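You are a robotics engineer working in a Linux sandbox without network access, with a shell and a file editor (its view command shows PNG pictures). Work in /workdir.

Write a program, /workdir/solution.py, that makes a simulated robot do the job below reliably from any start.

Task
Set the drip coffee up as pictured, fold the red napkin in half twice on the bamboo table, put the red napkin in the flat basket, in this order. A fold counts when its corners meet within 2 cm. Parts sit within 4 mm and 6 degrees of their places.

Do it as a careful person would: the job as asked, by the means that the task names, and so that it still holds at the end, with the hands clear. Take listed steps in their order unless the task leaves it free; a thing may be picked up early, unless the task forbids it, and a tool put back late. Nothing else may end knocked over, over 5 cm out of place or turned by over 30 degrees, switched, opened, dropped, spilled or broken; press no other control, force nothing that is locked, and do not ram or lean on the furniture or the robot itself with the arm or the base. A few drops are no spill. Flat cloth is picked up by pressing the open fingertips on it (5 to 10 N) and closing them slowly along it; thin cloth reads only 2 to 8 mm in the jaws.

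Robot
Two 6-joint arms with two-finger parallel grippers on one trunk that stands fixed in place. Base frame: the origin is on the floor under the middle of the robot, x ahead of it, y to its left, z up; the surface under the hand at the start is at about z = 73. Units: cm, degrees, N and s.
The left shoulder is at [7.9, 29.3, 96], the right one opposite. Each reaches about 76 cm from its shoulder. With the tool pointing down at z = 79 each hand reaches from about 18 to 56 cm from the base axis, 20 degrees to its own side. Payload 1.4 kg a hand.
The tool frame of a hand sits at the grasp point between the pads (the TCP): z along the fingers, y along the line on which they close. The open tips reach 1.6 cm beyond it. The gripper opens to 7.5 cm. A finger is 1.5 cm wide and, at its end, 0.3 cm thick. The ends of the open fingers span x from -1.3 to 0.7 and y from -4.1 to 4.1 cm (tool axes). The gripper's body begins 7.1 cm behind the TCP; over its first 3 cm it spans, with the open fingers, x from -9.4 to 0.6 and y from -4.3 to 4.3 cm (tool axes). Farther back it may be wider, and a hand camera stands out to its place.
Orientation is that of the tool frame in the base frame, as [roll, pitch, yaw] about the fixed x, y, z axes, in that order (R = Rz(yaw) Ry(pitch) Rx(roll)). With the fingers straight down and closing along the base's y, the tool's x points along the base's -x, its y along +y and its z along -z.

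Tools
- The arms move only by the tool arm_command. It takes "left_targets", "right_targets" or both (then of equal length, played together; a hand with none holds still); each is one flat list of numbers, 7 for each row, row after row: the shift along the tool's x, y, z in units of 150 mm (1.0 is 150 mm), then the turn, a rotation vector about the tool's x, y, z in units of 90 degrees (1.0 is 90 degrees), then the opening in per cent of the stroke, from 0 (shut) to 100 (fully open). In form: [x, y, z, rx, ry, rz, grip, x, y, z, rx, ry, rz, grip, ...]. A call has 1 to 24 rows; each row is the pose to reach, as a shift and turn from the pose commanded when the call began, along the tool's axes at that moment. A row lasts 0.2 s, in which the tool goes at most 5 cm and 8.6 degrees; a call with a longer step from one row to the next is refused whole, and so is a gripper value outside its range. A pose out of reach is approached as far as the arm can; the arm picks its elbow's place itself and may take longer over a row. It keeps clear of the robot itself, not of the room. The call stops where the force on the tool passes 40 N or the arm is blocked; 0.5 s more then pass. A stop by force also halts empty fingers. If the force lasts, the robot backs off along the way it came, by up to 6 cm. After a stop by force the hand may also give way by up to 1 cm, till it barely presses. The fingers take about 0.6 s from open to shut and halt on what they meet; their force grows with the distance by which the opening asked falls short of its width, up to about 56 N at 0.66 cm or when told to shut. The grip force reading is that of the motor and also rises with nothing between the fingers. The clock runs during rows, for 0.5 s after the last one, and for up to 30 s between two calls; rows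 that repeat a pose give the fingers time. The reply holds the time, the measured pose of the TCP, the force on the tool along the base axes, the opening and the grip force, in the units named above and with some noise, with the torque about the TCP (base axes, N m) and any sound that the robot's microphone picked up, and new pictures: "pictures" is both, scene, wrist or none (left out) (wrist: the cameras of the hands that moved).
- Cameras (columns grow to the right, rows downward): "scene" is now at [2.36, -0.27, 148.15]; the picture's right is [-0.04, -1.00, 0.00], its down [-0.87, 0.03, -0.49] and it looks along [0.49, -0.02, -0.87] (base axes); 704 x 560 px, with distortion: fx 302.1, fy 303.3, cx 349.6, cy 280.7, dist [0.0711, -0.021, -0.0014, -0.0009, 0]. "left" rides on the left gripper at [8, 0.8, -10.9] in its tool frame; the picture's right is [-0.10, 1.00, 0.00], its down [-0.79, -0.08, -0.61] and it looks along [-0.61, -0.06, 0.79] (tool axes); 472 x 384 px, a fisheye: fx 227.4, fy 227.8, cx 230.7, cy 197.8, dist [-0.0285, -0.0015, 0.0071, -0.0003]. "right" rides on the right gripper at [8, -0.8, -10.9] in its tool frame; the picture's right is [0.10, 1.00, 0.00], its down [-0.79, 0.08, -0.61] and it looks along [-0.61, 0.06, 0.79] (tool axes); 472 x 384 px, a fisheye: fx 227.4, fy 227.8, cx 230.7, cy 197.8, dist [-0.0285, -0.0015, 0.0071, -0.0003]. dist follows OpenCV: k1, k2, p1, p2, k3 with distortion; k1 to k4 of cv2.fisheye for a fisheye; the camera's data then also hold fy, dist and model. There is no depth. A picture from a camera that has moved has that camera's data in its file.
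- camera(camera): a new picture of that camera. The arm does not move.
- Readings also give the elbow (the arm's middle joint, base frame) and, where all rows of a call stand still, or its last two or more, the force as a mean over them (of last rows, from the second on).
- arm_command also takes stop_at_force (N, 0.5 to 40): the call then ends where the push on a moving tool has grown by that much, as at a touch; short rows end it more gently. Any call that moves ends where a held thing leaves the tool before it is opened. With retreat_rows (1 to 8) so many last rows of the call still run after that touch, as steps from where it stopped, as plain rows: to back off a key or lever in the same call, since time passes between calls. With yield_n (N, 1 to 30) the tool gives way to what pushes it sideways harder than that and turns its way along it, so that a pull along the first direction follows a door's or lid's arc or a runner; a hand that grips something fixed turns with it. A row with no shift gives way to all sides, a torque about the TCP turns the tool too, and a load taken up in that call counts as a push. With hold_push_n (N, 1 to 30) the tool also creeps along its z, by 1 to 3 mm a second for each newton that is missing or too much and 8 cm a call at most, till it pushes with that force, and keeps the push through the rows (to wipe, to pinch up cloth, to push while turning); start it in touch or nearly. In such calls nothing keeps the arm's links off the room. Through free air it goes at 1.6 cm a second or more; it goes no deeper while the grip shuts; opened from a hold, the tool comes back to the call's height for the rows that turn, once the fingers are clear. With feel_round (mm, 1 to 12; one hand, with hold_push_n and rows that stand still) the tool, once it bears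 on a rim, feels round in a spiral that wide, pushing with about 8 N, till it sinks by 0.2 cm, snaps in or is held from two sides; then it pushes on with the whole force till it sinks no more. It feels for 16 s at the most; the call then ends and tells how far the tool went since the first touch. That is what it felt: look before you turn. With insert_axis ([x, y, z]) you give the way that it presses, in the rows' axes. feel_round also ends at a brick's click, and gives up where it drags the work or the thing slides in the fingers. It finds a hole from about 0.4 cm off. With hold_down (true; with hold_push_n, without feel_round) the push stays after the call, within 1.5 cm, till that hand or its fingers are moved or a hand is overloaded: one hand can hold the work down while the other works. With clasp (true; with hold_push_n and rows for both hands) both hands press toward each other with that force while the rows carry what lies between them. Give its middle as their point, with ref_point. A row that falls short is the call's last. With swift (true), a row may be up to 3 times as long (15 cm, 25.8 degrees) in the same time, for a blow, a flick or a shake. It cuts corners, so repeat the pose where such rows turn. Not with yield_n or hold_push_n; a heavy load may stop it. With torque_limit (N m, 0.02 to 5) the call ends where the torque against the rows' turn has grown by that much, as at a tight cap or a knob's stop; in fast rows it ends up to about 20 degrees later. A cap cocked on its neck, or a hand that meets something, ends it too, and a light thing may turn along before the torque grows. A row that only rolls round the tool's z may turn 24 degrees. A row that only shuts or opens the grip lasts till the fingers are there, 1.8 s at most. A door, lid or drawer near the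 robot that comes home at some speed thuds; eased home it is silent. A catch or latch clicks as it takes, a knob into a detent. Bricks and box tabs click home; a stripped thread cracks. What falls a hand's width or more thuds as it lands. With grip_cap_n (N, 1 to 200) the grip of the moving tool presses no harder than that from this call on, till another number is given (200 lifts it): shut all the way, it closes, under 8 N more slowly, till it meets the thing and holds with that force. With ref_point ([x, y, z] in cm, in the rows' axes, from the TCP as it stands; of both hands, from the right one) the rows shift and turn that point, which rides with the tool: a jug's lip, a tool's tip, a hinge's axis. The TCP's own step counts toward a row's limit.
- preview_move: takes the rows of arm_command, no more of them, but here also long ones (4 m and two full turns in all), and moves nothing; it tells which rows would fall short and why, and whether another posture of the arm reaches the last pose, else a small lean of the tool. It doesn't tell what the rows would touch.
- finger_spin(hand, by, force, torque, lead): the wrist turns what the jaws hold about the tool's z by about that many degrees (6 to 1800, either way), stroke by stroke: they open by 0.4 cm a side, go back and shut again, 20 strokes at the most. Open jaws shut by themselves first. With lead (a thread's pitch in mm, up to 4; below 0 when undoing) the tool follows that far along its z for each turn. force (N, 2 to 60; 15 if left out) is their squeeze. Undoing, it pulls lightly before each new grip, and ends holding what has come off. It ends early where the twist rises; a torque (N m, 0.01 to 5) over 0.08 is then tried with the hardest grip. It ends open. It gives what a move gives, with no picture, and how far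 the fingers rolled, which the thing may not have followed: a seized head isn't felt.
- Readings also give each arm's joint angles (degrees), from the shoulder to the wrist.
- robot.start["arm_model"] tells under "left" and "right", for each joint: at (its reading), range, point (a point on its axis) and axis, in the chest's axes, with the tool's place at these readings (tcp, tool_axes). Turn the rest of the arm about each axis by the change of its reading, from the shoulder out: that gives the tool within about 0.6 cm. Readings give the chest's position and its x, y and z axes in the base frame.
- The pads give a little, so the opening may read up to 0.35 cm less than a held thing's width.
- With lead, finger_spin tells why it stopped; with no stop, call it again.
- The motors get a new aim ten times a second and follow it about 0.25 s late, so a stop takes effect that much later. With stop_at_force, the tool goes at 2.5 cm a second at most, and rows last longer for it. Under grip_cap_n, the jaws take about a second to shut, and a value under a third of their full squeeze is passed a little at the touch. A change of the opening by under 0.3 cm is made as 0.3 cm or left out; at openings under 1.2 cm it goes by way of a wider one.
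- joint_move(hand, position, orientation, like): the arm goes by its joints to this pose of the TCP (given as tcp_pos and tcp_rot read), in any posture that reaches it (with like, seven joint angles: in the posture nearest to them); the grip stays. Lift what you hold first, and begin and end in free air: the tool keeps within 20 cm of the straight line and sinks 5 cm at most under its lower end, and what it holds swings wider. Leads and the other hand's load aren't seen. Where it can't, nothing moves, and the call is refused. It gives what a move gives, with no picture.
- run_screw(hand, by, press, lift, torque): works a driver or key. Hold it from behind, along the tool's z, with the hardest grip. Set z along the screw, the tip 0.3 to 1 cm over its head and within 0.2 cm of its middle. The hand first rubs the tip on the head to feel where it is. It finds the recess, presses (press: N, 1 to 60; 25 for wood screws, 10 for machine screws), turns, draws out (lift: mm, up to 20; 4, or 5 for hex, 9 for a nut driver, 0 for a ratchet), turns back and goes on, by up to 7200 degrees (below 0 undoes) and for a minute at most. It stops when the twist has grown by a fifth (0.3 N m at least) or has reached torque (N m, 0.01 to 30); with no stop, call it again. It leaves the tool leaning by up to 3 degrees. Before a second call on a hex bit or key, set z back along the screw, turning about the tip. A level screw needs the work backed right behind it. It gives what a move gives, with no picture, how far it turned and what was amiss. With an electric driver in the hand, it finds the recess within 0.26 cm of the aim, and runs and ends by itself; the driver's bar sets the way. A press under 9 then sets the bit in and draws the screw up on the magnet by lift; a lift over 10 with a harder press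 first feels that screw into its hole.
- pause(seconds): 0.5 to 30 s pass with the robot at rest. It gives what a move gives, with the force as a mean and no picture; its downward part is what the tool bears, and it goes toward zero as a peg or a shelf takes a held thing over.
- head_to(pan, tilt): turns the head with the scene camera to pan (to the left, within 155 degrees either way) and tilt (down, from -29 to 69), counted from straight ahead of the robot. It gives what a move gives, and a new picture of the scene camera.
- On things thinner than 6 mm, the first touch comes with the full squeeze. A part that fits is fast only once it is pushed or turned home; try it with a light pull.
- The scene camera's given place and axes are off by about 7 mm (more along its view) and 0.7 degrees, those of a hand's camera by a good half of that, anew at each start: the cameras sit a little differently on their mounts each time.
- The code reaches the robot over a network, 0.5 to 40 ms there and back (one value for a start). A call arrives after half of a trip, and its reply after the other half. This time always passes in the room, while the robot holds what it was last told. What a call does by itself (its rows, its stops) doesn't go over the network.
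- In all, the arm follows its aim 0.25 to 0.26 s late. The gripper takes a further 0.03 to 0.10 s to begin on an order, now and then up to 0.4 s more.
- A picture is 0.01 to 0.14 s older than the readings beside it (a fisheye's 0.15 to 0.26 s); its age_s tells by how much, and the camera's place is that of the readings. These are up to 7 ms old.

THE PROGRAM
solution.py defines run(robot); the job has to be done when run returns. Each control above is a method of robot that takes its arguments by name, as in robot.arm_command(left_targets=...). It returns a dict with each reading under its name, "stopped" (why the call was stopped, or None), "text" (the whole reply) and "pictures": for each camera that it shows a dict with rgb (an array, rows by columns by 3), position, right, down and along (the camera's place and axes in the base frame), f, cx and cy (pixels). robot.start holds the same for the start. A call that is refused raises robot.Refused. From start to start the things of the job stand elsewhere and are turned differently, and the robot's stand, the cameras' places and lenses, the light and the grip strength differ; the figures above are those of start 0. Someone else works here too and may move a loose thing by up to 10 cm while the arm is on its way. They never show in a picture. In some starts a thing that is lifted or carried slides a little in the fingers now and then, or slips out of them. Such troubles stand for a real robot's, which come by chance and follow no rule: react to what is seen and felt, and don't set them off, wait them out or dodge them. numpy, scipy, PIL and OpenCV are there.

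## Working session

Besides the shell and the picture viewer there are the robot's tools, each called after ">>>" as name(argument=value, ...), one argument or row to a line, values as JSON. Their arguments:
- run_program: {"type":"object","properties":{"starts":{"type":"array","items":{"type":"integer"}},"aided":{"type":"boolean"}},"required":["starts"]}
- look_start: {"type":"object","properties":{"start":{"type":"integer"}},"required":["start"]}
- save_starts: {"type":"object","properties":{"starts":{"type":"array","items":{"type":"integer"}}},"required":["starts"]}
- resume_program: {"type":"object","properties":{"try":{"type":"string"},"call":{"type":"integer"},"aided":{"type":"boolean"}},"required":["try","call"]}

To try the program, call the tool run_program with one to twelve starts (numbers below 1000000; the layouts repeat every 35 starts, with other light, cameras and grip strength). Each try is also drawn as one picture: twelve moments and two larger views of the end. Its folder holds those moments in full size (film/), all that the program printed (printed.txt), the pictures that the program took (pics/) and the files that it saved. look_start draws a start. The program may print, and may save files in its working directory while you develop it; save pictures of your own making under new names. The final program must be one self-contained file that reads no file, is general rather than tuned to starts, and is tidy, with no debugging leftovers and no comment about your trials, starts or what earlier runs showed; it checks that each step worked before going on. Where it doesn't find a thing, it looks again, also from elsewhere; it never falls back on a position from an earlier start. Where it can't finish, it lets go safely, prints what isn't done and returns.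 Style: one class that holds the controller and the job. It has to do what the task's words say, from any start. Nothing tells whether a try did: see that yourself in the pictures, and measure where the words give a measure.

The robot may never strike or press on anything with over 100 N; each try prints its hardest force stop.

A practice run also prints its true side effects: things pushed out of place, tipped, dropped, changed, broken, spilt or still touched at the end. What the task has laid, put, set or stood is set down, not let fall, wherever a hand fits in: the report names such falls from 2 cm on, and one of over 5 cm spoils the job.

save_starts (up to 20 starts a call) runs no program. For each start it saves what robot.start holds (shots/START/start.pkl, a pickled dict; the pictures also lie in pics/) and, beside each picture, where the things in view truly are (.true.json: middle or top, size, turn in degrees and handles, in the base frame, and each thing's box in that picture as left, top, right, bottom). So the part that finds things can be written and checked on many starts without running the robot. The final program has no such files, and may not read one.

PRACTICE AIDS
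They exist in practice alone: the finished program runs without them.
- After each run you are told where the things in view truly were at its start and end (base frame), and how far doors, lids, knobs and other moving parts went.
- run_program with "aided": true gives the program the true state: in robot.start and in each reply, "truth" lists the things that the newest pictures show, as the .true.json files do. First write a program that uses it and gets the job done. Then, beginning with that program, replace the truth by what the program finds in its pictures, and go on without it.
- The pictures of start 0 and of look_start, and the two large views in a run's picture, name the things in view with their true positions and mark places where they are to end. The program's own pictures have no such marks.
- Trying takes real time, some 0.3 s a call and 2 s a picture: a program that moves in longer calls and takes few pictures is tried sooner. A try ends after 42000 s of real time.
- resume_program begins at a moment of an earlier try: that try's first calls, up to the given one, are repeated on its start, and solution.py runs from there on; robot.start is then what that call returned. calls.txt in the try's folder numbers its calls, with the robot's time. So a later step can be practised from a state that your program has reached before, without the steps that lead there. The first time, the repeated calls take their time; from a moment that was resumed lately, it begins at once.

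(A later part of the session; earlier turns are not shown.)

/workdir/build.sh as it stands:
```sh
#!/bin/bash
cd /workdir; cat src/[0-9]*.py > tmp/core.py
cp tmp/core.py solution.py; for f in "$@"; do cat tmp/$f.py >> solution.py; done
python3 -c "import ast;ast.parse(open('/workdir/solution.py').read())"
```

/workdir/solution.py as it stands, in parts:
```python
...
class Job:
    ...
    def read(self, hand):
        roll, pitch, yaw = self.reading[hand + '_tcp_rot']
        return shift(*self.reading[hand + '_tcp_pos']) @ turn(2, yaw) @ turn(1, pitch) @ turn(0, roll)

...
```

```bash
cd /workdir && cat src/70_napkin.py
```

```text
    # ------------------------------------------------------------ the napkin

    def find_napkin(self):
        """Looks the table over and finds the napkin; returns its length along its yaw and its width."""
        self.survey()
        picture, eye = self.pictures['scene'], self.eye('scene')
        spots = cloth_spots(picture, eye)
        if len(spots) * PITCH ** 2 < 100:
            raise RuntimeError('not found: napkin')
        self.corners, frame = cloth_corners(spots, self.yaw)
        self.cloth, self.yaw = spots[::7], heading(frame[:2, 0])
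        self.edge = self.edge or table_edge(picture, eye, frame[1, 3])
        return np.ptp(carry(invert(frame), spots)[:, :2], axis=0)

    def fit_open_napkin(self):
        for quarter in range(4):
            yaw = heading(self.corners[2:].sum(0) - self.corners[:2].sum(0)) + 90 * quarter
            self.put('napkin', flat_frame(self.cloth.mean(0), yaw), [0.5, 0.5, 0.02, 0.1, 0.1, 2])
            if self.see('scene', 'napkin'):
                self.corners = np.roll(carry(self.pose('napkin'), CORNERS), quarter, 0)
                return
        del self.anchor['napkin']

    def spot_corner(self, hand, frame, side, within):
        """The shift that puts a frame on a corner in a hand's last picture, or None. The cloth lies toward x and side."""
        picture, eye = self.pictures[hand], self.eye(hand)
        spots = carry(invert(frame), cloth_spots(picture, eye))[:, :2] * [1, side]
        spots = spots[(abs(spots - 1.5) < within + 2).all(1)]
        if len(spots) < 40:
            return None
        corner = spots[np.argmin(spots.sum(1))]
        for axis in (0, 1):
            along = spots[abs(spots[:, 1 - axis] - corner[1 - axis] - 1.3) < 0.7]
            corner[axis] = np.quantile(along[:, axis], 0.02) if len(along) else corner[axis]
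        found = frame @ shift(corner[0], side * corner[1])
        around = carry(invert(eye) @ found, [[x, side * y, 0] for x, y in itertools.product((-0.9, 0, 1), repeat=2)])
        if abs(corner).max() < within and sample(picture['clear'], project(picture, around)).min() > 0.9:
            return (found - frame)[:3, 3]
        return None

    def spot_side(self, hand, frame, _, within):
        """Does the same for the middle of a side of the folded napkin."""
        x, y, _ = carry(invert(frame), cloth_spots(self.pictures[hand], self.eye(hand))).T
        if np.sum((x < 8) & (abs(y) < 2.5)) * PITCH ** 2 < 10:
            return None
        middle = np.array([np.quantile(x[abs(y) < 2.5], 0.01), np.quantile(y[x < 8], [0.01, 0.99]).mean()])
        return frame[:3, :2] @ middle if abs(middle).max() < within else None

    def track(self, frames, doubts, side, hem=True):
        """Corrects the hands' frames on their corners; a corner not yet seen moves with the other."""
        spot = self.spot_corner if hem else self.spot_side
        steps = {hand: spot(hand, frames[hand], side * SIDE[hand], doubt) for hand, doubt in doubts.items()}
        for (hand, step), other in zip(steps.items(), reversed(steps.values())):
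            if step is not None:
                frames[hand], doubts[hand] = shift(*step) @ frames[hand], max(doubts[hand] / 2, 1.5)
            elif other is not None and doubts[hand] > 3:
                frames[hand] = shift(*other) @ frames[hand]
            else:
                doubts[hand] = min(1.5 * doubts[hand], 6)

    def lead(self, *aims, level=(), upright=10, onward=(0, 0, 0), **options):
        """Moves the hands' fingertips through spots, each hand tilted so that it has room there and a step onward."""
        ways = {hand: [] for hand in aims[0]}
        for aim in aims:
            tools, tilts = ease(aim, self.poses(), self.tilts, level, self.tools(), 0, upright, onward)
            self.tilts.update(tilts)
            for hand, way in ways.items():
                way.append(self.reading_for(hand, tools[hand]))
        if not self.glide(ways, **options):
            for hand in ways:
                self.settle(hand)
            self.glide({hand: way[-1:] for hand, way in ways.items()}, **options)
            if self.reading['stopped'] or max(norm((tools[hand] - self.tool(hand))[:3, 3]) for hand in ways) > 3:
                raise RuntimeError('the arms did not get to where they were sent')
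        return tools

    def press(self, ways, shares, force):
        """Presses open fingers down and rolls each hand until both bear, the one toward its way the more by a share."""
        rolls, steps = dict.fromkeys(ways, 0.0), dict.fromkeys(ways, 1.2)
        for tries in range(V['levels']):
            rows = {}
            for hand, roll in rolls.items():
                tips = shift(*carry(self.aim[hand], TIPS)) @ turn(2, heading(ways[hand]))
                rows[hand] = [(tips @ turn(1, roll) @ invert(tips) @ self.aim[hand], self.gap[hand])] * (5 if tries else 10)
            self.play(rows, hold_push_n=force)
            for hand, before in rolls.items():
                miss = shares[hand] - self.lever(hand, ways[hand]) / (self.gap[hand] / 2)
                steps[hand] = max(steps[hand] * (0.6 if miss * before < 0 else 1), 0.3)
                rolls[hand] = np.sign(miss) * steps[hand] * (miss < -0.5 or miss > 0.5 and steps[hand] > 0.3)
            self.levelled(ways, rolls)
            if not any(rolls.values()):
                break
        for hand in (hand for hand, roll in rolls.items() if shares[hand] and not roll):
            self.learn(lambda x: self.on_table(hand, ways[hand], x), hand)

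    def on_table(self, hand, way, x):
        """The misfit of a pressed hand whose finger toward way stands on the cloth, and the other on the table."""
        tool = self.tool(hand, x)
        roll = np.degrees(tool[2, 1]) * np.sign(tool[:3, 1] @ way)
        return np.array([(carry(tool, TIPS)[2] - TABLE - 0.05) / 0.25, (roll - 1.3) / 1.0])

    def lever(self, hand, way):
        """How far toward way from the middle of the fingertips the table bears on them."""
        push = np.array(self.reading[hand + '_force'])
        moment = 100 * np.array(self.reading[hand + '_moment']) - np.cross(self.tool(hand)[:3, :3] @ TIPS, push)
        return moment @ np.cross(way, [0, 0, 1]) / max(push[2], 3)

    def levelled(self, *args):
        pass

    def holds_cloth(self, hand):
        return self.gap[hand] == 0 and 0.07 < self.reading[hand + '_finger_gap'] < 2.0 and not self.load(hand)

    def pinch(self, frames, facings, spots, layers, upright=10, retries=2):
        """Gathers cloth between the fingers and lifts it a little. Returns where in their frames the hands hold it.

        Each hand has a frame on a corner, with x into the cloth, and a spot in it. There its inner finger stands, while
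        the outer one sweeps up the hem from the table.
        """
        def aim(hand):
            return carry(frames[hand], [spots[hand][0] - wide / 2, spots[hand][1], 0]), heading(ways[hand]) + 90 * facings[hand]

        def over(hand, z):
            (spot, yaw), (swing, lean, _) = aim(hand), self.tilts[hand]
            back = z * np.tan(np.radians(lean)) + 0.012 * lean
            return tips_pose(spot + carry(turn(2, yaw + swing), [-back, 0, z]), yaw + swing, lean, -(1 + 0.8 * layers) * facings[hand])

        def tilt(guesses):
            self.tilts.update(ease({hand: aim(hand) for hand in frames}, self.poses(), guesses, frames, self.tools(), wide, upright)[1])

        def closing(hand, start, gap):
            pose, gap = gathering(self.aim[hand], ways[hand], start, gap, V['thick'][layers // 2], V['follow'])
            drift = V['drift'] * (layers == 2) * (0.6 + 2.4 * np.tan(np.radians(self.tilts[hand][1]))) * (start - gap) / wide
            return shift(*carry(turn(2, aim(hand)[1]), [-drift, 0, 0])) @ pose, gap

        height, wide, ways = 0.5 * layers - 0.3, V['gap1'] if layers < 4 else V['deep3'] + V['wide4'], {hand: frame[:3, 0] for hand, frame in frames.items()}
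        doubts = dict.fromkeys(frames, 4 if layers == 1 else 5)
        tilt(None)
        for hand in frames:
            self.travel(hand, over(hand, 9), gap=wide, look=True)
        for z in (height + 4, height + 1):
            self.track(frames, doubts, 1, layers < 4)
            tilt(self.tilts)
            self.glide({hand: [self.reading_for(hand, over(hand, z))] for hand in frames}, speed=2.0, look=True)
        self.anchor.pop('napkin', None)
        self.track(frames, doubts, 1, layers < 4)
        if max(doubts.values()) >= 6:
            raise RuntimeError("the napkin's corner is not where it was")
        for hand, _ in itertools.product(frames, range(2)):
            if norm((over(hand, height + 0.7) - self.tool(hand))[:2, 3]) > 0.2:
                self.nudge(hand, over(hand, height + 0.7))
        held = {hand: spots[hand] + (carry(self.tool(hand), TIPS) - carry(over(hand, height + 0.7), TIPS)) @ frame[:3, :2]
                for hand, frame in frames.items()}
        self.press(ways, dict.fromkeys(frames, V['share'][layers // 2]), V['force'])
        self.pressed(frames, held, spots, V['force'])
        for _ in range(4):
            starts = {hand: self.reading[hand + '_finger_gap'] for hand in frames}
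            shares = [*np.linspace(1, 0, int(max(starts.values()) / 0.35) + 2)[1:], 0, 0]
            if self.play({hand: [closing(hand, start, start * share) for share in shares] for hand, start in starts.items()}, look=True, hold_push_n=V['force']):
                break
        self.rise(frames, 3, 0)
        empty = {hand: frame for hand, frame in frames.items() if not self.holds_cloth(hand)}
        if empty and not retries:
            raise RuntimeError('the fingers did not catch the napkin')
        return held | self.pinch(empty, facings, spots, layers, upright, retries - 1) if empty else held

    def pressed(self, frames, held, deep, force):
        self.play({hand: [(self.aim[hand], self.gap[hand])] for hand in frames}, look=True, hold_push_n=force)

    def near_corners(self):
        """A frame in the middle of the near side with x along the napkin, and like frames on that side's ends."""
        yaw = heading(self.corners[2:].sum(0) - self.corners[:2].sum(0))
        return flat_frame(self.corners[:2].mean(0), yaw), {hand: flat_frame(corner, yaw) for hand, corner in zip(SIDE, self.corners)}

    def align(self, tools):
        for (hand, goal), _ in itertools.product(tools.items(), range(2)):
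            if abs(goal - self.tool(hand))[:3, 3].max() > 0.25:
                self.nudge(hand, goal)

    def slacken(self, frames):
        """Shifts the hands' frames toward each other, by more than the taut cloth holds the hands back."""
        way = turn(2, heading(carry(self.tool('left'), TIPS) - carry(self.tool('right'), TIPS)))[:3, 0]
        pull = np.mean([side * way @ (self.read(hand) - self.aim[hand])[:3, 3] for hand, side in SIDE.items()])
        for hand, side in SIDE.items():
            frames[hand] = shift(*side * way * (pull + V['slack']) * (pull > 0.15)) @ frames[hand]

    def open_toward(self, moves, opening):
        """Opens the fingers while each hand makes a small move."""
        shares = [*np.linspace(0, 1, int(4 + max(map(norm, moves.values()))) + 1)[1:], 1]
        if not self.play({hand: [(shift(*move * share) @ self.aim[hand], opening * share) for share in shares] for hand, move in moves.items()}, look=True):
            self.play({hand: [(self.aim[hand], opening)] * 3 for hand in moves}, look=True)

    def rise(self, hands, height, gap=None, back=0.0):
        """Lifts hands, and draws them back along their lean by a share of the height."""
        self.glide({hand: [shift(*self.aim[hand][:2, 2] * -back * height, height) @ self.aim[hand]] for hand in hands}, gap=gap, speed=1.5, look=True)
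        for hand in hands:
            self.settle(hand)

    def touch(self, aims, onward, gap=0.0, roll=0.0):
        """Presses fingertips on the cloth at spots, the hands leaning as little as lets them move onward."""
        ends = {hand: (spot + onward, yaw) for hand, (spot, yaw) in aims.items()}
        self.tilts.update(ease(ends, self.poses(), None, aims, self.tools(), 3, V['lean4'])[1])
        for z in (6, 2.2):
            poses = {}
            for hand, (spot, yaw) in aims.items():
                swing, lean, _ = self.tilts[hand]
                poses[hand] = tips_pose(spot + carry(turn(2, yaw + swing), [-z * np.tan(np.radians(lean)), 0, z]), yaw + swing, lean, roll)
            self.glide({hand: [self.reading_for(hand, pose)] for hand, pose in poses.items()}, gap=gap, speed=2.0, look=z < 3)
        self.align(poses)
        self.play({hand: [(self.aim[hand], gap)] * 10 for hand in aims}, look=True, hold_push_n=V['force2'])

    def smooth(self, hand, corner, inset, facing):
        """Strokes a creased hem flat toward a corner, a frame with x into the cloth.

        One finger holds the cloth down while the other, a little higher, opens over the hem.
        """
        way, start, lift = corner[:3, 0], V['gap4'], V['lift4']
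        spot = carry(corner, [V['behind'] - start / 2, inset, 0])
        self.touch({hand: (spot, heading(way) + 90 * facing)}, -3 * way, start, facing * np.degrees(lift / (start + 0.3)))
        gaps = np.minimum(np.arange(start + 0.4, V['behind'] + V['past'] + 0.8, 0.4), V['behind'] + V['past'])
        self.play({hand: [gathering(self.aim[hand], way, start, gap, -lift, V['follow4']) for gap in gaps]}, look=True, hold_push_n=V['force2'])

    def slide(self, aims, way):
        """Presses shut fingers on the napkin and draws it over the table."""
        self.touch(aims, way)
        self.glide({hand: [shift(*way) @ self.aim[hand]] for hand in aims}, speed=0.8, hold_push_n=V['force2'])
        self.rise(aims, 8)
        self.corners += way

    def draw_back(self, facings, width):
        """Slides the napkin away from the table's edge and the trunk until there is room to pinch its near hem."""
        start = self.near_corners()[0]
        way = start[:3, 0] * (max(self.edge + V['room1'], V['near1']) - self.corners[:2, 0].min())
        if way[0] > 1.5:
            self.anchor.pop('napkin', None)
            for hand, pose in ease(line_aims(start, 11, 12, width + 4, facings), self.poses())[0].items():
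                self.travel(hand, pose, gap=0)
            self.slide(line_aims(start, 13, 0, width, facings), way)

    def first_fold(self):
        """Lifts the napkin by its near corners, lays its lower half down and the upper half back on it."""
        def aims(frame, x, z):
            return line_aims(frame, x, z, width, facings)

        def over(x, z):
            return {hand: (carry(frame, [V['hold1'][hand == 'right'] + x, held[hand][1] + V['bias1'][hand == 'right'], z]), heading(site[:2, 0]) + 90)
                    for hand, frame in ends.items()}

        self.fit_open_napkin()
        self.draw_back({'left': -0.5, 'right': 0.5}, 22)
        facings, site = {'left': 1, 'right': 1}, strip_site(self.poses(), self.edge, self.corners[:, 1].max())
        start, frames = self.near_corners()
        lean = ease(line_aims(site, 4, 3, 27.5, facings), self.poses(), None, SIDE)[1]['left'][1]
        spots = {hand: (V['deep1'], SIDE[hand] * inset) for hand, inset in zip(SIDE, V['inset1'])}
        held = self.pinch(frames, facings, spots, 1, np.clip(lean - 5, 10, V['up1']))
        width, hang = norm(self.corners[0] - self.corners[1]) + held['left'][1] - held['right'][1], SQUARE - 2.6
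        self.lead(aims(start, 4, 6), aims(start, 7, 17), aims(start, 9, hang + 2), speed=2.0, look=True)
        self.lead(*(aims(blend(start @ shift(9), site @ shift(-2), share), 0, hang + 2) for share in (0.25, 0.5, 0.75, 1)), speed=2.0, look=True)
        self.lead(aims(site, 3.5, hang - 3), aims(site, 10, hang - 10), aims(site, 17, hang - 17), speed=1.5, look=True)
        ends = {hand: site @ shift(y=-SIDE[hand] * SQUARE / 2) for hand in SIDE}
        doubts = dict.fromkeys(SIDE, 6)
        for x, z in (*V['way1'], (0, V['low1'])):
            self.track(ends, doubts, 1)
            self.lead(over(x, z), level=SIDE if z < 5 else (), speed=1.5, look=True)
        self.slacken(ends)
        self.align(self.lead(over(0, V['low1']), level=SIDE, speed=1.0))
        self.open_toward(dict.fromkeys(SIDE, -site[:3, 0] * V['fore1']), V['open1'])
        self.retire(SIDE, 6, ['right'])
        self.park('right')
        self.yaw = heading(site[:2, 1])
        self.flatten({'left': ends['right'] @ turn(2, 90)})

    def flatten(self, frames):
        """Strokes along the crease that the first fold's pinch has left at the strip's near corner."""
        doubts = {'left': 4}
        for z in (9, 5):
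            spot = carry(frames['left'], [3, -1.5, z])
            self.travel('left', ease({'left': (spot, heading(frames['left'][:2, 0]) - 90)}, self.poses(), None, SIDE, self.tools())[0]['left'], gap=5, look=True)
            self.track(frames, doubts, 1)
        self.smooth('left', frames['left'], -V['inset4'], -1)
        self.rise(['left'], 7)

    def take_open_corner(self, frame):
        """Pinches the strip's two loose layers. Where they stand across the jaws and keep them open, it lays them flat again."""
        frames = {'left': frame}
        held = self.pinch(frames, {'left': -1}, {'left': (V['deep2'], -V['inset2'][0])}, 2, V['up2'][0])
        if self.reading['left_finger_gap'] < V['wedge']:
            return held
        self.open_toward({'left': -frame[:3, 0] * V['fore1']}, V['open1'])
        self.rise(['left'], 6)
        self.flatten(frames)
        raise RuntimeError("the fingers did not catch both of the napkin's layers")

    def second_fold(self):
        """Lifts the strip's near end over to its far end."""
        def over(x, z, hands=SIDE):
            return {hand: (carry(ends[hand], [V['land'] - x, V['wide2'] * (hand == 'right') - held[hand][1] - V['out2'], z]),
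                           heading(start[:2, 0]) + 90 * facings[hand]) for hand in hands}

        def follow():
            """Keeps track of the far corner, which the upper half may drag along; tells how far it has gone ahead."""
            before, doubts['left'] = ends['left'], max(doubts['left'], 2.5)
            self.track(ends, doubts, -1)
            ends['right'] = ends['left']
            return way @ (ends['left'] - before)[:3, 3]

        facings = {'left': -1, 'right': 1}
        self.draw_back({'left': -0.5}, 0)
        start, frames = self.near_corners()
        held = self.take_open_corner(frames['left'])
        self.go('left', tips_pose([*carry(self.tool('left'), TIPS)[:2], TABLE + V['wait2']], heading(start[:2, 0]) - 90, V['lean2']), speed=2.0)
        held |= self.pinch({'right': frames['right']}, facings, {'right': (V['deep2'], V['inset2'][1])}, 2, V['up2'][1])
        back = max(self.corners[2:, 0].mean() - max(V['far'], self.edge + 18), 0)
        ends = dict.fromkeys(SIDE, flat_frame(self.corners[3] - back * start[:3, 0], heading(start[:2, 0]) + 180))
        way = start[:3, 0]
        doubts, style = {'left': 7}, dict(level=['left'], upright=V['up3'], onward=way * V['fore2'])
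        self.lead(over(V['land'] - 24.8, 6), speed=1.5, look=True)
        self.lead(over(V['land'] - 20.8, 10), over(V['land'] - 14.3, 11), **style, speed=1.5, look=True)
        for first in (0, 1):
            for x, z in (*V['way2'][first:], (0, V['low2'])):
                follow()
                self.lead(over(x, z), **style, speed=1.5, look=True)
            if follow() < V['again']:
                break
        self.slacken(ends)
        self.align(self.lead(over(0, V['low2'], ['right']), **style, speed=1.5, look=True))
        self.open_toward({'right': way * V['fore2']}, V['open2'])
        self.retire(['right'], 7)
        self.align(self.lead(over(0, V['low4'], ['left']), **{**style, 'upright': V['up4']}, speed=1.5, look=True))
        self.open_toward({'left': way * V['fore4'] + [0, 0, V['rise4']]}, V['open4'])
        self.rise(['left'], 6)
        self.smooth('left', ends['left'], V['inset4'], 1)
        self.retire(['left'], 7)

    def fold(self):
        """Folds the napkin until its outline is that of four layers."""
        for _ in range(3):
            length, width = self.find_napkin()
            if max(length, width) < 21:
                return
            if length < 26 or 21 < width < 26:
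                break
            (self.first_fold if width > 21 else self.second_fold)()
        raise RuntimeError('the napkin does not lie fit for folding')

    def retire(self, hands, height, leaving=None):
        """Takes hands up off the cloth, and then those that are leaving toward their own sides."""
        self.rise(hands, height, back=0.5)
        aims = {}
        for hand in hands if leaving is None else leaving:
            spot, yaw = carry(self.tool(hand), TIPS), heading(-self.tool(hand)[:2, 0])
            aims[hand] = np.array([0.55 * spot[0] + 16, spot[1] - V['aside'] * SIDE[hand], TABLE + 17]), 0.6 * yaw
        if aims:
            self.lead(aims)

    def swivel(self, start, end):
        """Slides and turns the folded napkin from one frame to another under the left hand's open fingertips."""
        def way(yaw, z=0.0):
            frames = (blend(start, end, share) for share in np.linspace(0, 1, 5))
            return [tips_pose(carry(frame, [0, 0, z]), heading(frame[:2, 0]) + yaw, V['lean5']) for frame in frames]

        poses, gap = self.poses(), V['gap5']
        yaw = min(range(-180, 180, 10), key=lambda yaw: sum(norm(strains('left', pose, gap, poses)) + 0.01 * abs(joints('left', pose)[5]) for pose in way(yaw)))
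        self.travel('left', way(yaw, 7)[0], gap=gap, look=True)
        self.go('left', way(yaw, 2.5)[0], speed=2.0)
        for share in np.linspace(0, 1, V['stages'] + 1)[1:]:
            self.press({'left': self.tool('left')[:3, 1] * [1, 1, 0]}, {'left': 0}, V['force5'])
            before = blend(start, end, share - 1 / V['stages'])
            steps = (blend(start, end, share - rest / V['stages']) for rest in (0.5, 0))
            self.go('left', *(step @ invert(before) @ self.tool('left') for step in steps), speed=V['speed5'], look=True, hold_push_n=V['force5'])
        self.retire(['left'], 7)
        self.yaw += 0.8 * untwist(invert(start) @ end)[5]

    def lane(self):
        """How far ahead the folded napkin passes between the table's edge and the server."""
        nearest = carry(self.pose('server'), [[x, y, 0] for x in (-6.4, 6.4) for y in (-4.7, 4.7)])[:, 0].min() - 2
        return max(min(self.pose('basket')[0, 3], nearest - V['lane'], 45), self.edge + 10)

    def line_up(self):
        """Brings the folded napkin into its lane, within the right hand's reach and with its last fold ahead."""
        x = self.lane()
        for _ in range(3):
            start = flat_frame(self.cloth.mean(0), self.yaw)
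            end = flat_frame([x, max(30 - np.sqrt(49 ** 2 - (x - 6) ** 2), -5)], V['yaw5'])
            if norm((end - start)[:3, 3]) < 5 and abs(untwist(invert(start) @ end)[5]) < 25:
                return
            self.swivel(start, end)
            self.find_napkin()

    def draw_into_basket(self):
        """Draws the folded napkin by the middle of its last fold over the table and the basket's rim."""
        def trail(frame, x, z):
            return {'right': (carry(frame, [x, 0, z]), heading(frame[:2, 0]) + 90)}

        spine = self.near_corners()[0]
        self.pinch({'right': spine}, {'right': -1}, {'right': (V['deep3'], 0.5)}, 4)
        start, basket = flat_frame(carry(self.tool('right'), TIPS), heading(spine[:2, 0]) + 180), self.pose('basket')
        end = flat_frame(basket[:3, 3], (heading(basket[:2, 0]) + 45) % 90 - 135)
        gate = flat_frame([self.lane(), min(end[1, 3] + V['gate'], start[1, 3] - 3)], -90)
        across = carry(invert(end), gate[:3, 3])[1]
        rim = flat_frame(carry(end, [-10, 0.3 * across, 0]), heading(end[:2, 0]) - 1.5 * across)
        end = end @ shift(y=-0.1 * across)
        self.lead(trail(start, 2, V['high4']), trail(gate, 0, V['high4']), trail(rim, 0, V['high5']), speed=V['speed3'], look=True)
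        self.lead(trail(end, -2, V['high5']), trail(end, V['end3'] - 0.7, V['high5'] - 2.5), speed=V['speed3'], look=True)
        self.align(self.lead(trail(end, V['end3'], V['low3']), level=['right'], speed=1.0, look=True))
        self.open_toward({'right': end[:3, 0] * V['fore3']}, V['open3'])
        self.rise(['right'], 8)
        self.yaw = heading(end[:2, 0]) + 180

    def share_in_basket(self):
        self.find_napkin()
        return np.mean(abs(carry(invert(self.pose('basket')), self.cloth)[:, :2]).max(1) < 11)

    def stow(self):
        if self.share_in_basket() < 0.1:
            self.line_up()
            self.draw_into_basket()
        if self.share_in_basket() < 0.9:
            raise RuntimeError('the napkin does not lie in the basket')
```

```bash
cd /workdir && cat > tmp/vars.py <<'E'

S=[1085+k for k in (0,2,5,7,9,12,16,20,23,28,31,33)]
VARS={s:dict(deep3=(1.4,2.0,2.6)[i%3],end3=(5.7,5.3,4.9)[i%3]) for i,s in enumerate(S)}
E
./build.sh dbg vars x2 && python -c "
exec(open('tmp/vars.py').read());print(VARS)" && python -c "import ast;ast.parse(open('solution.py').read())" && cp -r src tmp/src_v22
```

```text
{1085: {'deep3': 1.4, 'end3': 5.7}, 1087: {'deep3': 2.0, 'end3': 5.3}, 1090: {'deep3': 2.6, 'end3': 4.9}, 1092: {'deep3': 1.4, 'end3': 5.7}, 1094: {'deep3': 2.0, 'end3': 5.3}, 1097: {'deep3': 2.6, 'end3': 4.9}, 1101: {'deep3': 1.4, 'end3': 5.7}, 1105: {'deep3': 2.0, 'end3': 5.3}, 1108: {'deep3': 2.6, 'end3': 4.9}, 1113: {'deep3': 1.4, 'end3': 5.7}, 1116: {'deep3': 2.0, 'end3': 5.3}, 1118: {'deep3': 2.6, 'end3': 4.9}}
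```

>>> run_program(
  starts=[1085,1087,1090,1092,1094,1097,1101,1105,1108,1113,1116,1118],
  aided=true,
)

```text
start 1085: the program ran to its end; ended at 621 s after 270 calls; force stops 0; side effects: none; picture: runs/049_start1085/film.png
truly, at the start (base frame, cm): coffee server middle [54.8, -5.6, 73.9], turned -92.0 degrees; small tumbler middle [38.6, 1.0, 76.9], turned -78.0 degrees; phin cup middle [31.9, -9.8, 76.0], turned -90.0 degrees; phin press middle [29.8, 2.6, 75.0], turned -76.0 degrees; phin lid middle [42.6, -7.6, 74.5], turned -97.0 degrees; milk pot middle [32.0, -17.5, 75.3], turned -90.0 degrees; small tea cup middle [42.6, -16.1, 75.1], turned -94.0 degrees; red napkin middle [46.7, 19.9, 73.0], its own corners [[30.3, 34.8, 73.1], [31.8, 4.6, 73.1], [62.1, 5.6, 73.1], [60.6, 35.8, 73.1]], 100% lying open; bamboo table top [60.0, 36.5, 73.0], turned -90.0 degrees; guest basket top [43.6, -31.4, 73.4], turned -91.0 degrees; flat basket middle [43.6, -31.4, 74.2], turned -91.0 degrees
truly, at the end (base frame, cm): coffee server middle [54.9, -5.6, 73.9], turned -92.0 degrees; small tumbler middle [55.0, -1.9, 78.1], turned -91.0 degrees; phin cup middle [55.1, -1.9, 84.5], turned -56.0 degrees; phin lid middle [55.2, -1.8, 88.4], turned -100.0 degrees; milk pot middle [58.4, -10.4, 76.5], turned -96.0 degrees; small tea cup middle [51.1, -10.4, 76.3], turned -112.0 degrees; red napkin middle [42.4, -31.6, 73.9], its own corners [[34.5, -24.3, 73.5], [35.3, -26.4, 74.4], [44.8, -34.4, 74.3], [35.0, -24.6, 73.5]], 26% lying open; bamboo table top [60.0, 36.5, 73.0], turned -90.0 degrees; guest basket top [43.6, -31.4, 73.4], turned -91.0 degrees; flat basket middle [43.6, -31.4, 74.2], turned -91.0 degrees

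start 1087: the program ran to its end; ended at 700 s after 317 calls; force stops 0; side effects: guest napkin is still touched; picture: runs/049_start1087/film.png
truly, at the start (base frame, cm): coffee server middle [61.3, -5.0, 73.9], turned -93.0 degrees; small tumbler middle [43.8, 0.7, 76.9], turned -10.0 degrees; phin cup middle [38.0, -8.7, 76.0], turned -90.0 degrees; phin press middle [35.6, 1.7, 75.0], turned 104.0 degrees; phin lid middle [46.1, -8.8, 74.5], turned -90.0 degrees; milk pot middle [36.4, -16.2, 75.3], turned -86.0 degrees; small tea cup middle [43.9, -16.3, 75.1], turned -89.0 degrees; red napkin middle [46.4, 21.7, 73.0], its own corners [[31.4, 38.1, 73.1], [30.1, 7.9, 73.1], [60.4, 6.0, 73.1], [61.7, 36.2, 73.1]], 100% lying open; bamboo table top [65.0, 36.5, 73.0], turned -90.0 degrees; guest basket top [45.3, -32.7, 73.4], turned -99.0 degrees; flat basket middle [45.3, -32.7, 74.2], turned -99.0 degrees
truly, at the end (base frame, cm): coffee server middle [61.3, -5.1, 73.9], turned -93.0 degrees; small tumbler middle [61.5, -1.5, 78.1], turned -4.0 degrees; phin cup middle [61.5, -1.5, 84.5], turned -119.0 degrees; phin lid middle [61.5, -1.6, 88.4], turned -74.0 degrees; milk pot middle [64.6, -10.2, 76.5], turned -71.0 degrees; small tea cup middle [57.4, -9.6, 76.3], turned -77.0 degrees; red napkin middle [41.8, 8.0, 73.4], its own corners [[39.1, 17.6, 73.1], [39.0, 18.4, 73.5], [40.0, 17.9, 73.4], [39.9, 16.7, 73.1]], 28% lying open; bamboo table top [65.0, 36.5, 73.0], turned -90.0 degrees; guest basket top [45.3, -32.7, 73.4], turned -99.0 degrees; flat basket middle [45.3, -32.7, 74.2], turned -99.0 degrees

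start 1090: the program ran to its end; ended at 642 s after 280 calls; force stops 0; side effects: none; picture: runs/049_start1090/film.png
truly, at the start (base frame, cm): coffee server middle [70.4, -15.0, 73.9], turned -79.0 degrees; small tumbler middle [54.8, -11.6, 76.9], turned -92.0 degrees; phin cup middle [43.2, -18.0, 76.0], turned -87.0 degrees; phin press middle [45.3, -9.4, 75.0], turned -117.0 degrees; phin lid middle [54.1, -19.1, 74.5], turned -86.0 degrees; milk pot middle [44.5, -27.0, 75.3], turned -18.0 degrees; small tea cup middle [57.6, -26.6, 75.1], turned -100.0 degrees; red napkin middle [58.6, 12.3, 73.0], its own corners [[43.5, 28.6, 73.1], [42.5, -1.7, 73.1], [72.8, -3.3, 73.1], [73.8, 26.9, 73.1]], 100% lying open; bamboo table top [70.0, 26.5, 73.0], turned -90.0 degrees; guest basket top [53.5, -42.6, 73.4], turned -90.0 degrees; flat basket middle [53.5, -42.6, 74.2], turned -90.0 degrees
truly, at the end (base frame, cm): coffee server middle [68.3, -15.0, 73.9], turned -116.0 degrees; small tumbler middle [69.8, -11.6, 78.1], turned -67.0 degrees; phin cup middle [69.9, -11.6, 84.5], turned -82.0 degrees; phin press middle [70.1, -11.6, 85.4], turned -133.0 degrees; phin lid middle [63.7, -27.4, 74.6], turned 83.0 degrees; milk pot middle [69.5, -21.0, 76.5], turned 9.0 degrees; small tea cup middle [63.0, -17.7, 76.3], turned -91.0 degrees; red napkin middle [53.9, -42.7, 73.8], its own corners [[46.0, -36.1, 73.5], [46.9, -36.6, 74.8], [45.7, -37.4, 74.1], [46.2, -36.0, 73.5]], 26% lying open; bamboo table top [70.0, 26.5, 73.0], turned -90.0 degrees; guest basket top [53.5, -42.6, 73.4], turned -90.0 degrees; flat basket middle [53.5, -42.6, 74.2], turned -90.0 degrees

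start 1092: the program ran to its end; ended at 703 s after 298 calls; force stops 0; side effects: guest napkin is still touched; picture: runs/049_start1092/film.png
truly, at the start (base frame, cm): coffee server middle [51.9, -24.5, 73.9], turned -72.0 degrees; small tumbler middle [37.8, -15.2, 76.9], turned -92.0 degrees; phin cup middle [28.8, -23.8, 76.0], turned -84.0 degrees; phin press middle [27.2, -12.2, 75.0], turned -81.0 degrees; phin lid middle [37.8, -23.9, 74.5], turned -89.0 degrees; milk pot middle [26.5, -32.3, 75.3], turned -83.0 degrees; small tea cup middle [36.4, -32.7, 75.1], turned -111.0 degrees; red napkin middle [37.5, 6.6, 73.0], its own corners [[22.8, 23.2, 73.1], [21.0, -7.0, 73.1], [51.3, -9.3, 73.1], [53.0, 20.9, 73.1]], 100% lying open; bamboo table top [55.0, 21.5, 73.0], turned -90.0 degrees; guest basket top [35.7, -47.6, 73.4], turned -91.0 degrees; flat basket middle [35.7, -47.6, 74.2], turned -91.0 degrees; coffee leaflet middle [75.1, -23.7, 86.3], turned -97.0 degrees
truly, at the end (base frame, cm): coffee server middle [52.0, -24.5, 73.9], turned -72.0 degrees; small tumbler middle [50.7, -20.9, 78.1], turned -112.0 degrees; phin cup middle [50.8, -20.8, 84.5], turned -141.0 degrees; phin lid middle [50.8, -20.7, 88.4], turned -86.0 degrees; milk pot middle [56.9, -27.9, 76.5], turned -23.0 degrees; small tea cup middle [50.1, -30.2, 76.3], turned 11.0 degrees; red napkin middle [34.4, -3.2, 73.6], its own corners [[26.7, 2.5, 73.1], [26.5, 3.8, 73.2], [25.1, 0.4, 73.3], [26.6, 1.7, 73.1]], 28% lying open; bamboo table top [55.0, 21.5, 73.0], turned -90.0 degrees; guest basket top [35.7, -47.6, 73.4], turned -91.0 degrees; teal t-shirt middle [46.6, 50.5, 73.2], its own corners (two of the hem, then the upper outer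 ends) [[24.7, 32.3, 73.2], [22.3, 65.5, 73.2], [56.3, 76.5, 73.3], [59.8, 26.2, 73.3]], the middle of its top edge [66.8, 52.0, 73.2], 100% lying open; flat basket middle [35.7, -47.6, 74.2], turned -91.0 degrees; coffee leaflet middle [75.1, -23.7, 86.3], turned -97.0 degrees

start 1094: the program ran to its end; ended at 566 s after 243 calls; force stops 0; side effects: none; picture: runs/049_start1094/film.png
truly, at the start (base frame, cm): coffee server middle [64.5, -24.0, 73.9], turned -90.0 degrees; small tumbler middle [50.0, -13.8, 76.9], turned -97.0 degrees; phin cup middle [43.4, -23.8, 76.0], turned -170.0 degrees; phin press middle [40.1, -12.7, 75.0], turned -91.0 degrees; phin lid middle [52.5, -22.0, 74.5], turned -80.0 degrees; milk pot middle [40.1, -34.0, 75.3], turned -90.0 degrees; small tea cup middle [51.0, -32.2, 75.1], turned -83.0 degrees; red napkin middle [53.2, 6.3, 73.0], its own corners [[39.0, 23.4, 73.1], [36.3, -6.7, 73.1], [66.5, -10.1, 73.1], [69.2, 20.0, 73.1]], 100% lying open; bamboo table top [70.0, 21.5, 73.0], turned -90.0 degrees; guest basket top [54.0, -48.4, 73.4], turned -94.0 degrees; flat basket middle [54.0, -48.4, 74.2], turned -94.0 degrees
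truly, at the end (base frame, cm): coffee server middle [64.5, -24.0, 73.9], turned -90.0 degrees; small tumbler middle [64.7, -20.2, 78.1], turned -108.0 degrees; phin cup middle [64.6, -20.3, 84.5], turned -172.0 degrees; phin lid middle [64.6, -20.3, 88.4], turned -81.0 degrees; milk pot middle [68.2, -28.8, 76.5], turned -41.0 degrees; small tea cup middle [61.0, -28.8, 76.3], turned -48.0 degrees; red napkin middle [55.0, -47.2, 73.8], its own corners [[48.0, -40.3, 73.6], [49.9, -39.0, 75.0], [47.6, -41.0, 73.5], [49.4, -39.6, 73.5]], 28% lying open; bamboo table top [70.0, 21.5, 73.0], turned -90.0 degrees; guest basket top [54.0, -48.4, 73.4], turned -94.0 degrees; flat basket middle [54.0, -48.4, 74.2], turned -94.0 degrees

start 1097: the program ran to its end; ended at 533 s after 234 calls; force stops 0; side effects: none; picture: runs/049_start1097/film.png
truly, at the start (base frame, cm): coffee server middle [61.4, -17.6, 73.9], turned -85.0 degrees; small tumbler middle [43.5, -9.9, 76.9], turned 165.0 degrees; phin cup middle [38.9, -18.8, 76.0], turned 0.0 degrees; phin press middle [32.5, -11.2, 75.0], turned -7.0 degrees; phin lid middle [47.8, -19.0, 74.5], turned -90.0 degrees; milk pot middle [34.2, -27.9, 75.3], turned 20.0 degrees; small tea cup middle [43.3, -27.2, 75.1], turned -78.0 degrees; red napkin middle [48.7, 11.4, 73.0], its own corners [[33.3, 27.4, 73.1], [32.8, -2.9, 73.1], [63.2, -3.9, 73.1], [63.6, 26.3, 73.1]], 100% lying open; bamboo table top [65.0, 26.5, 73.0], turned -90.0 degrees; guest basket top [46.0, -42.3, 73.4], turned -90.0 degrees; flat basket middle [46.0, -42.3, 74.2], turned -90.0 degrees
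truly, at the end (base frame, cm): coffee server middle [61.4, -17.6, 73.9], turned -85.0 degrees; small tumbler middle [61.1, -13.9, 78.1], turned 153.0 degrees; phin cup middle [61.1, -13.9, 84.5], turned -2.0 degrees; phin lid middle [61.0, -13.9, 88.4], turned -88.0 degrees; milk pot middle [65.3, -22.1, 76.5], turned 133.0 degrees; small tea cup middle [58.2, -22.7, 76.3], turned -34.0 degrees; red napkin middle [46.0, -41.7, 73.8], its own corners [[38.8, -34.7, 73.5], [38.9, -35.3, 74.6], [37.6, -36.4, 74.3], [38.7, -35.7, 73.5]], 27% lying open; bamboo table top [65.0, 26.5, 73.0], turned -90.0 degrees; guest basket top [46.0, -42.3, 73.4], turned -90.0 degrees; flat basket middle [46.0, -42.3, 74.2], turned -90.0 degrees

start 1101: the program ran to its end; ended at 632 s after 275 calls; force stops 0; side effects: none; picture: runs/049_start1101/film.png
truly, at the start (base frame, cm): coffee server middle [65.5, -25.1, 73.9], turned -95.0 degrees; small tumbler middle [51.8, -15.2, 76.9], turned -100.0 degrees; phin cup middle [40.6, -23.3, 76.0], turned -71.0 degrees; phin press middle [42.4, -13.0, 75.0], turned -108.0 degrees; phin lid middle [52.6, -23.5, 74.5], turned -93.0 degrees; milk pot middle [42.4, -32.9, 75.3], turned -93.0 degrees; small tea cup middle [50.4, -31.3, 75.1], turned -96.0 degrees; red napkin middle [55.5, 7.2, 73.0], its own corners [[40.9, 23.9, 73.1], [38.9, -6.2, 73.1], [69.1, -8.9, 73.1], [71.2, 21.3, 73.1]], 100% lying open; bamboo table top [70.0, 21.5, 73.0], turned -90.0 degrees; guest basket top [54.5, -48.0, 73.4], turned -83.0 degrees; flat basket middle [54.5, -48.0, 74.2], turned -83.0 degrees
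truly, at the end (base frame, cm): coffee server middle [65.6, -25.0, 73.9], turned -95.0 degrees; small tumbler middle [66.0, -21.3, 78.1], turned -111.0 degrees; phin cup middle [66.1, -21.3, 84.5], turned -26.0 degrees; phin lid middle [65.9, -21.3, 88.4], turned -92.0 degrees; milk pot middle [68.7, -30.1, 76.5], turned -53.0 degrees; small tea cup middle [61.6, -29.4, 76.3], turned -64.0 degrees; red napkin middle [55.2, -48.2, 73.9], its own corners [[46.8, -41.8, 73.5], [47.4, -41.9, 74.0], [47.5, -43.0, 74.2], [47.6, -42.0, 73.5]], 26% lying open; bamboo table top [70.0, 21.5, 73.0], turned -90.0 degrees; guest basket top [54.5, -48.0, 73.4], turned -83.0 degrees; flat basket middle [54.5, -48.0, 74.2], turned -83.0 degrees

start 1105: the program ran to its end; ended at 559 s after 247 calls; force stops 0; side effects: none; picture: runs/049_start1105/film.png
truly, at the start (base frame, cm): coffee server middle [54.5, -9.0, 73.9], turned -90.0 degrees; small tumbler middle [42.9, 0.3, 76.9], turned -83.0 degrees; phin cup middle [33.0, -8.7, 76.0], turned -90.0 degrees; phin press middle [33.2, -0.2, 75.0], turned -136.0 degrees; phin lid middle [43.0, -7.6, 74.5], turned -173.0 degrees; milk pot middle [29.9, -16.5, 75.3], turned 66.0 degrees; small tea cup middle [41.4, -16.0, 75.1], turned -107.0 degrees; red napkin middle [42.8, 20.9, 73.0], its own corners [[28.8, 38.1, 73.1], [25.7, 8.0, 73.1], [55.9, 4.4, 73.1], [58.9, 34.5, 73.1]], 100% lying open; bamboo table top [60.0, 36.5, 73.0], turned -90.0 degrees; guest basket top [37.8, -32.6, 73.4], turned -91.0 degrees; flat basket middle [37.8, -32.6, 74.2], turned -91.0 degrees
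truly, at the end (base frame, cm): coffee server middle [54.5, -9.0, 73.9], turned -90.0 degrees; small tumbler middle [54.6, -5.3, 78.1], turned -95.0 degrees; phin cup middle [54.6, -5.4, 84.5], turned -112.0 degrees; phin lid middle [54.7, -5.4, 88.4], turned -178.0 degrees; milk pot middle [58.2, -13.7, 76.5], turned 54.0 degrees; small tea cup middle [50.9, -13.7, 76.3], turned -99.0 degrees; red napkin middle [37.6, -32.6, 73.9], its own corners [[31.3, -25.4, 73.5], [30.1, -25.9, 74.0], [30.4, -25.7, 74.0], [30.7, -25.5, 73.5]], 26% lying open; bamboo table top [60.0, 36.5, 73.0], turned -90.0 degrees; guest basket top [37.8, -32.6, 73.4], turned -91.0 degrees; flat basket middle [37.8, -32.6, 74.2], turned -91.0 degrees

start 1108: the program ran to its end; ended at 703 s after 285 calls; force stops 0; side effects: none; picture: runs/049_start1108/film.png
truly, at the start (base frame, cm): coffee server middle [64.5, -23.6, 73.9], turned 3.0 degrees; small tumbler middle [50.1, -15.2, 76.9], turned -70.0 degrees; phin cup middle [39.2, -22.4, 76.0], turned -93.0 degrees; phin press middle [35.1, -14.2, 75.0], turned -88.0 degrees; phin lid middle [50.3, -24.1, 74.5], turned -83.0 degrees; milk pot middle [34.9, -33.9, 75.3], turned 174.0 degrees; small tea cup middle [44.4, -31.7, 75.1], turned -102.0 degrees; red napkin middle [48.0, 6.5, 73.0], its own corners [[32.0, 21.8, 73.1], [32.7, -8.4, 73.1], [63.1, -8.2, 73.1], [62.3, 22.0, 73.1]], 100% lying open; bamboo table top [65.0, 21.5, 73.0], turned -90.0 degrees; guest basket top [51.0, -47.1, 73.4], turned -87.0 degrees; flat basket middle [51.0, -47.1, 74.2], turned -87.0 degrees
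truly, at the end (base frame, cm): coffee server middle [57.5, -26.8, 73.9], turned 6.0 degrees; small tumbler middle [53.8, -27.2, 78.1], turned -85.0 degrees; phin cup middle [53.9, -27.3, 84.5], turned -103.0 degrees; phin lid middle [53.8, -27.3, 88.4], turned -117.0 degrees; milk pot middle [62.0, -22.7, 76.5], turned -152.0 degrees; small tea cup middle [62.7, -29.8, 76.3], turned -110.0 degrees; red napkin middle [45.1, 5.1, 73.5], its own corners [[50.9, 13.0, 73.1], [51.5, 13.3, 73.5], [51.3, 12.3, 73.3], [49.9, 13.3, 73.1]], 27% lying open; bamboo table top [65.0, 21.5, 73.0], turned -90.0 degrees; guest basket top [51.0, -47.1, 73.4], turned -87.0 degrees; flat basket middle [51.0, -47.1, 74.2], turned -87.0 degrees; teal t-shirt middle [56.6, 50.5, 73.2], its own corners (two of the hem, then the upper outer ends) [[34.7, 32.3, 73.2], [32.3, 65.5, 73.2], [66.3, 76.5, 73.3], [69.8, 26.2, 73.3]], the middle of its top edge [76.8, 52.0, 73.2], 100% lying open

start 1113: the program ran to its end; ended at 665 s after 283 calls; force stops 0; side effects: none; picture: runs/049_start1113/film.png
truly, at the start (base frame, cm): coffee server middle [61.9, -2.4, 73.9], turned 81.0 degrees; small tumbler middle [48.8, 4.9, 76.9], turned 93.0 degrees; phin cup middle [36.3, -4.2, 76.0], turned -88.0 degrees; phin press middle [34.5, 7.1, 75.0], turned 144.0 degrees; phin lid middle [45.5, -3.6, 74.5], turned -92.0 degrees; milk pot middle [36.6, -14.9, 75.3], turned -60.0 degrees; small tea cup middle [44.9, -11.9, 75.1], turned -92.0 degrees; red napkin middle [53.8, 27.4, 73.0], its own corners [[38.5, 43.4, 73.1], [37.9, 13.2, 73.1], [68.2, 12.0, 73.1], [68.8, 42.2, 73.1]], 100% lying open; bamboo table top [65.0, 41.5, 73.0], turned -90.0 degrees; guest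 basket top [59.4, -27.6, 73.4], turned -82.0 degrees; flat basket middle [59.4, -27.6, 74.2], turned -82.0 degrees
truly, at the end (base frame, cm): coffee server middle [58.9, -5.1, 73.9], turned 106.0 degrees; small tumbler middle [59.9, -8.5, 78.1], turned 77.0 degrees; phin cup middle [60.0, -8.6, 84.5], turned -105.0 degrees; phin lid middle [59.9, -8.6, 88.4], turned -92.0 degrees; milk pot middle [54.1, -1.5, 76.5], turned -35.0 degrees; small tea cup middle [58.1, 1.4, 76.7], turned -116.0 degrees; red napkin middle [60.8, -26.9, 73.9], its own corners [[52.0, -20.6, 73.6], [51.7, -22.3, 74.1], [63.7, -28.3, 74.7], [51.4, -22.3, 73.5]], 28% lying open; bamboo table top [65.0, 41.5, 73.0], turned -90.0 degrees; guest basket top [59.4, -27.6, 73.4], turned -82.0 degrees

start 1116: the program ran to its end; ended at 580 s after 252 calls; force stops 0; side effects: none; picture: runs/049_start1116/film.png
truly, at the start (base frame, cm): coffee server middle [67.7, -15.9, 73.9], turned -89.0 degrees; small tumbler middle [54.5, -9.4, 76.9], turned -79.0 degrees; phin cup middle [44.1, -17.8, 76.0], turned -88.0 degrees; phin press middle [45.3, -9.6, 75.0], turned -176.0 degrees; phin lid middle [55.6, -18.6, 74.5], turned -99.0 degrees; milk pot middle [44.5, -27.4, 75.3], turned -71.0 degrees; small tea cup middle [55.3, -26.7, 75.1], turned 93.0 degrees; red napkin middle [56.9, 11.3, 73.0], its own corners [[42.8, 28.5, 73.1], [39.9, -1.6, 73.1], [70.1, -5.2, 73.1], [73.0, 24.9, 73.1]], 100% lying open; bamboo table top [70.0, 26.5, 73.0], turned -90.0 degrees; guest basket top [52.5, -42.2, 73.4], turned -92.0 degrees; flat basket middle [52.5, -42.2, 74.2], turned -92.0 degrees
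truly, at the end (base frame, cm): coffee server middle [66.9, -18.1, 73.9], turned -99.0 degrees; small tumbler middle [67.5, -14.4, 78.1], turned -79.0 degrees; phin cup middle [67.6, -14.3, 84.5], turned -82.0 degrees; phin lid middle [67.6, -14.3, 88.4], turned -97.0 degrees; milk pot middle [69.7, -23.4, 76.5], turned 11.0 degrees; small tea cup middle [62.5, -22.3, 76.3], turned 117.0 degrees; red napkin middle [53.0, -40.9, 73.8], its own corners [[45.3, -33.9, 73.7], [46.7, -32.0, 75.9], [45.6, -35.7, 73.7], [47.4, -33.8, 73.5]], 28% lying open; bamboo table top [70.0, 26.5, 73.0], turned -90.0 degrees; guest basket top [52.5, -42.2, 73.4], turned -92.0 degrees; flat basket middle [52.5, -42.2, 74.2], turned -92.0 degrees

start 1118: the program ran to its end; ended at 676 s after 282 calls; force stops 0; side effects: none; picture: runs/049_start1118/film.png
truly, at the start (base frame, cm): coffee server middle [60.7, -21.8, 73.9], turned -89.0 degrees; small tumbler middle [39.8, -8.9, 76.9], turned -177.0 degrees; phin cup middle [33.0, -22.6, 76.0], turned -89.0 degrees; phin press middle [30.8, -9.4, 75.0], turned -63.0 degrees; phin lid middle [47.6, -17.5, 74.5], turned -94.0 degrees; milk pot middle [26.6, -32.8, 75.3], turned 9.0 degrees; small tea cup middle [42.1, -28.4, 75.1], turned -89.0 degrees; red napkin middle [48.6, 12.1, 73.0], its own corners [[33.4, 28.2, 73.1], [32.6, -2.0, 73.1], [62.9, -3.4, 73.1], [63.7, 26.8, 73.1]], 100% lying open; bamboo table top [60.0, 26.5, 73.0], turned -90.0 degrees; guest basket top [41.3, -43.1, 73.4], turned -85.0 degrees; flat basket middle [41.3, -43.1, 74.2], turned -85.0 degrees
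truly, at the end (base frame, cm): coffee server middle [60.8, -21.7, 73.9], turned -90.0 degrees; small tumbler middle [60.9, -18.0, 78.1], turned 164.0 degrees; phin cup middle [60.9, -17.9, 84.5], turned -133.0 degrees; phin lid middle [61.1, -17.9, 88.4], turned -98.0 degrees; milk pot middle [64.4, -26.6, 76.5], turned 138.0 degrees; small tea cup middle [57.1, -26.6, 76.3], turned -114.0 degrees; red napkin middle [41.9, -41.8, 73.8], its own corners [[34.8, -34.2, 73.6], [36.8, -33.3, 75.9], [36.2, -34.5, 75.0], [34.8, -34.7, 73.5]], 27% lying open; bamboo table top [60.0, 26.5, 73.0], turned -90.0 degrees; guest basket top [41.3, -43.1, 73.4], turned -85.0 degrees; flat basket middle [41.3, -43.1, 74.2], turned -85.0 degrees; teal t-shirt middle [51.6, 55.5, 73.2], its own corners (two of the hem, then the upper outer ends) [[29.7, 37.3, 73.2], [27.3, 70.5, 73.2], [61.3, 81.5, 73.3], [64.8, 31.2, 73.3]], the middle of its top edge [71.8, 57.0, 73.2], 100% lying open
```

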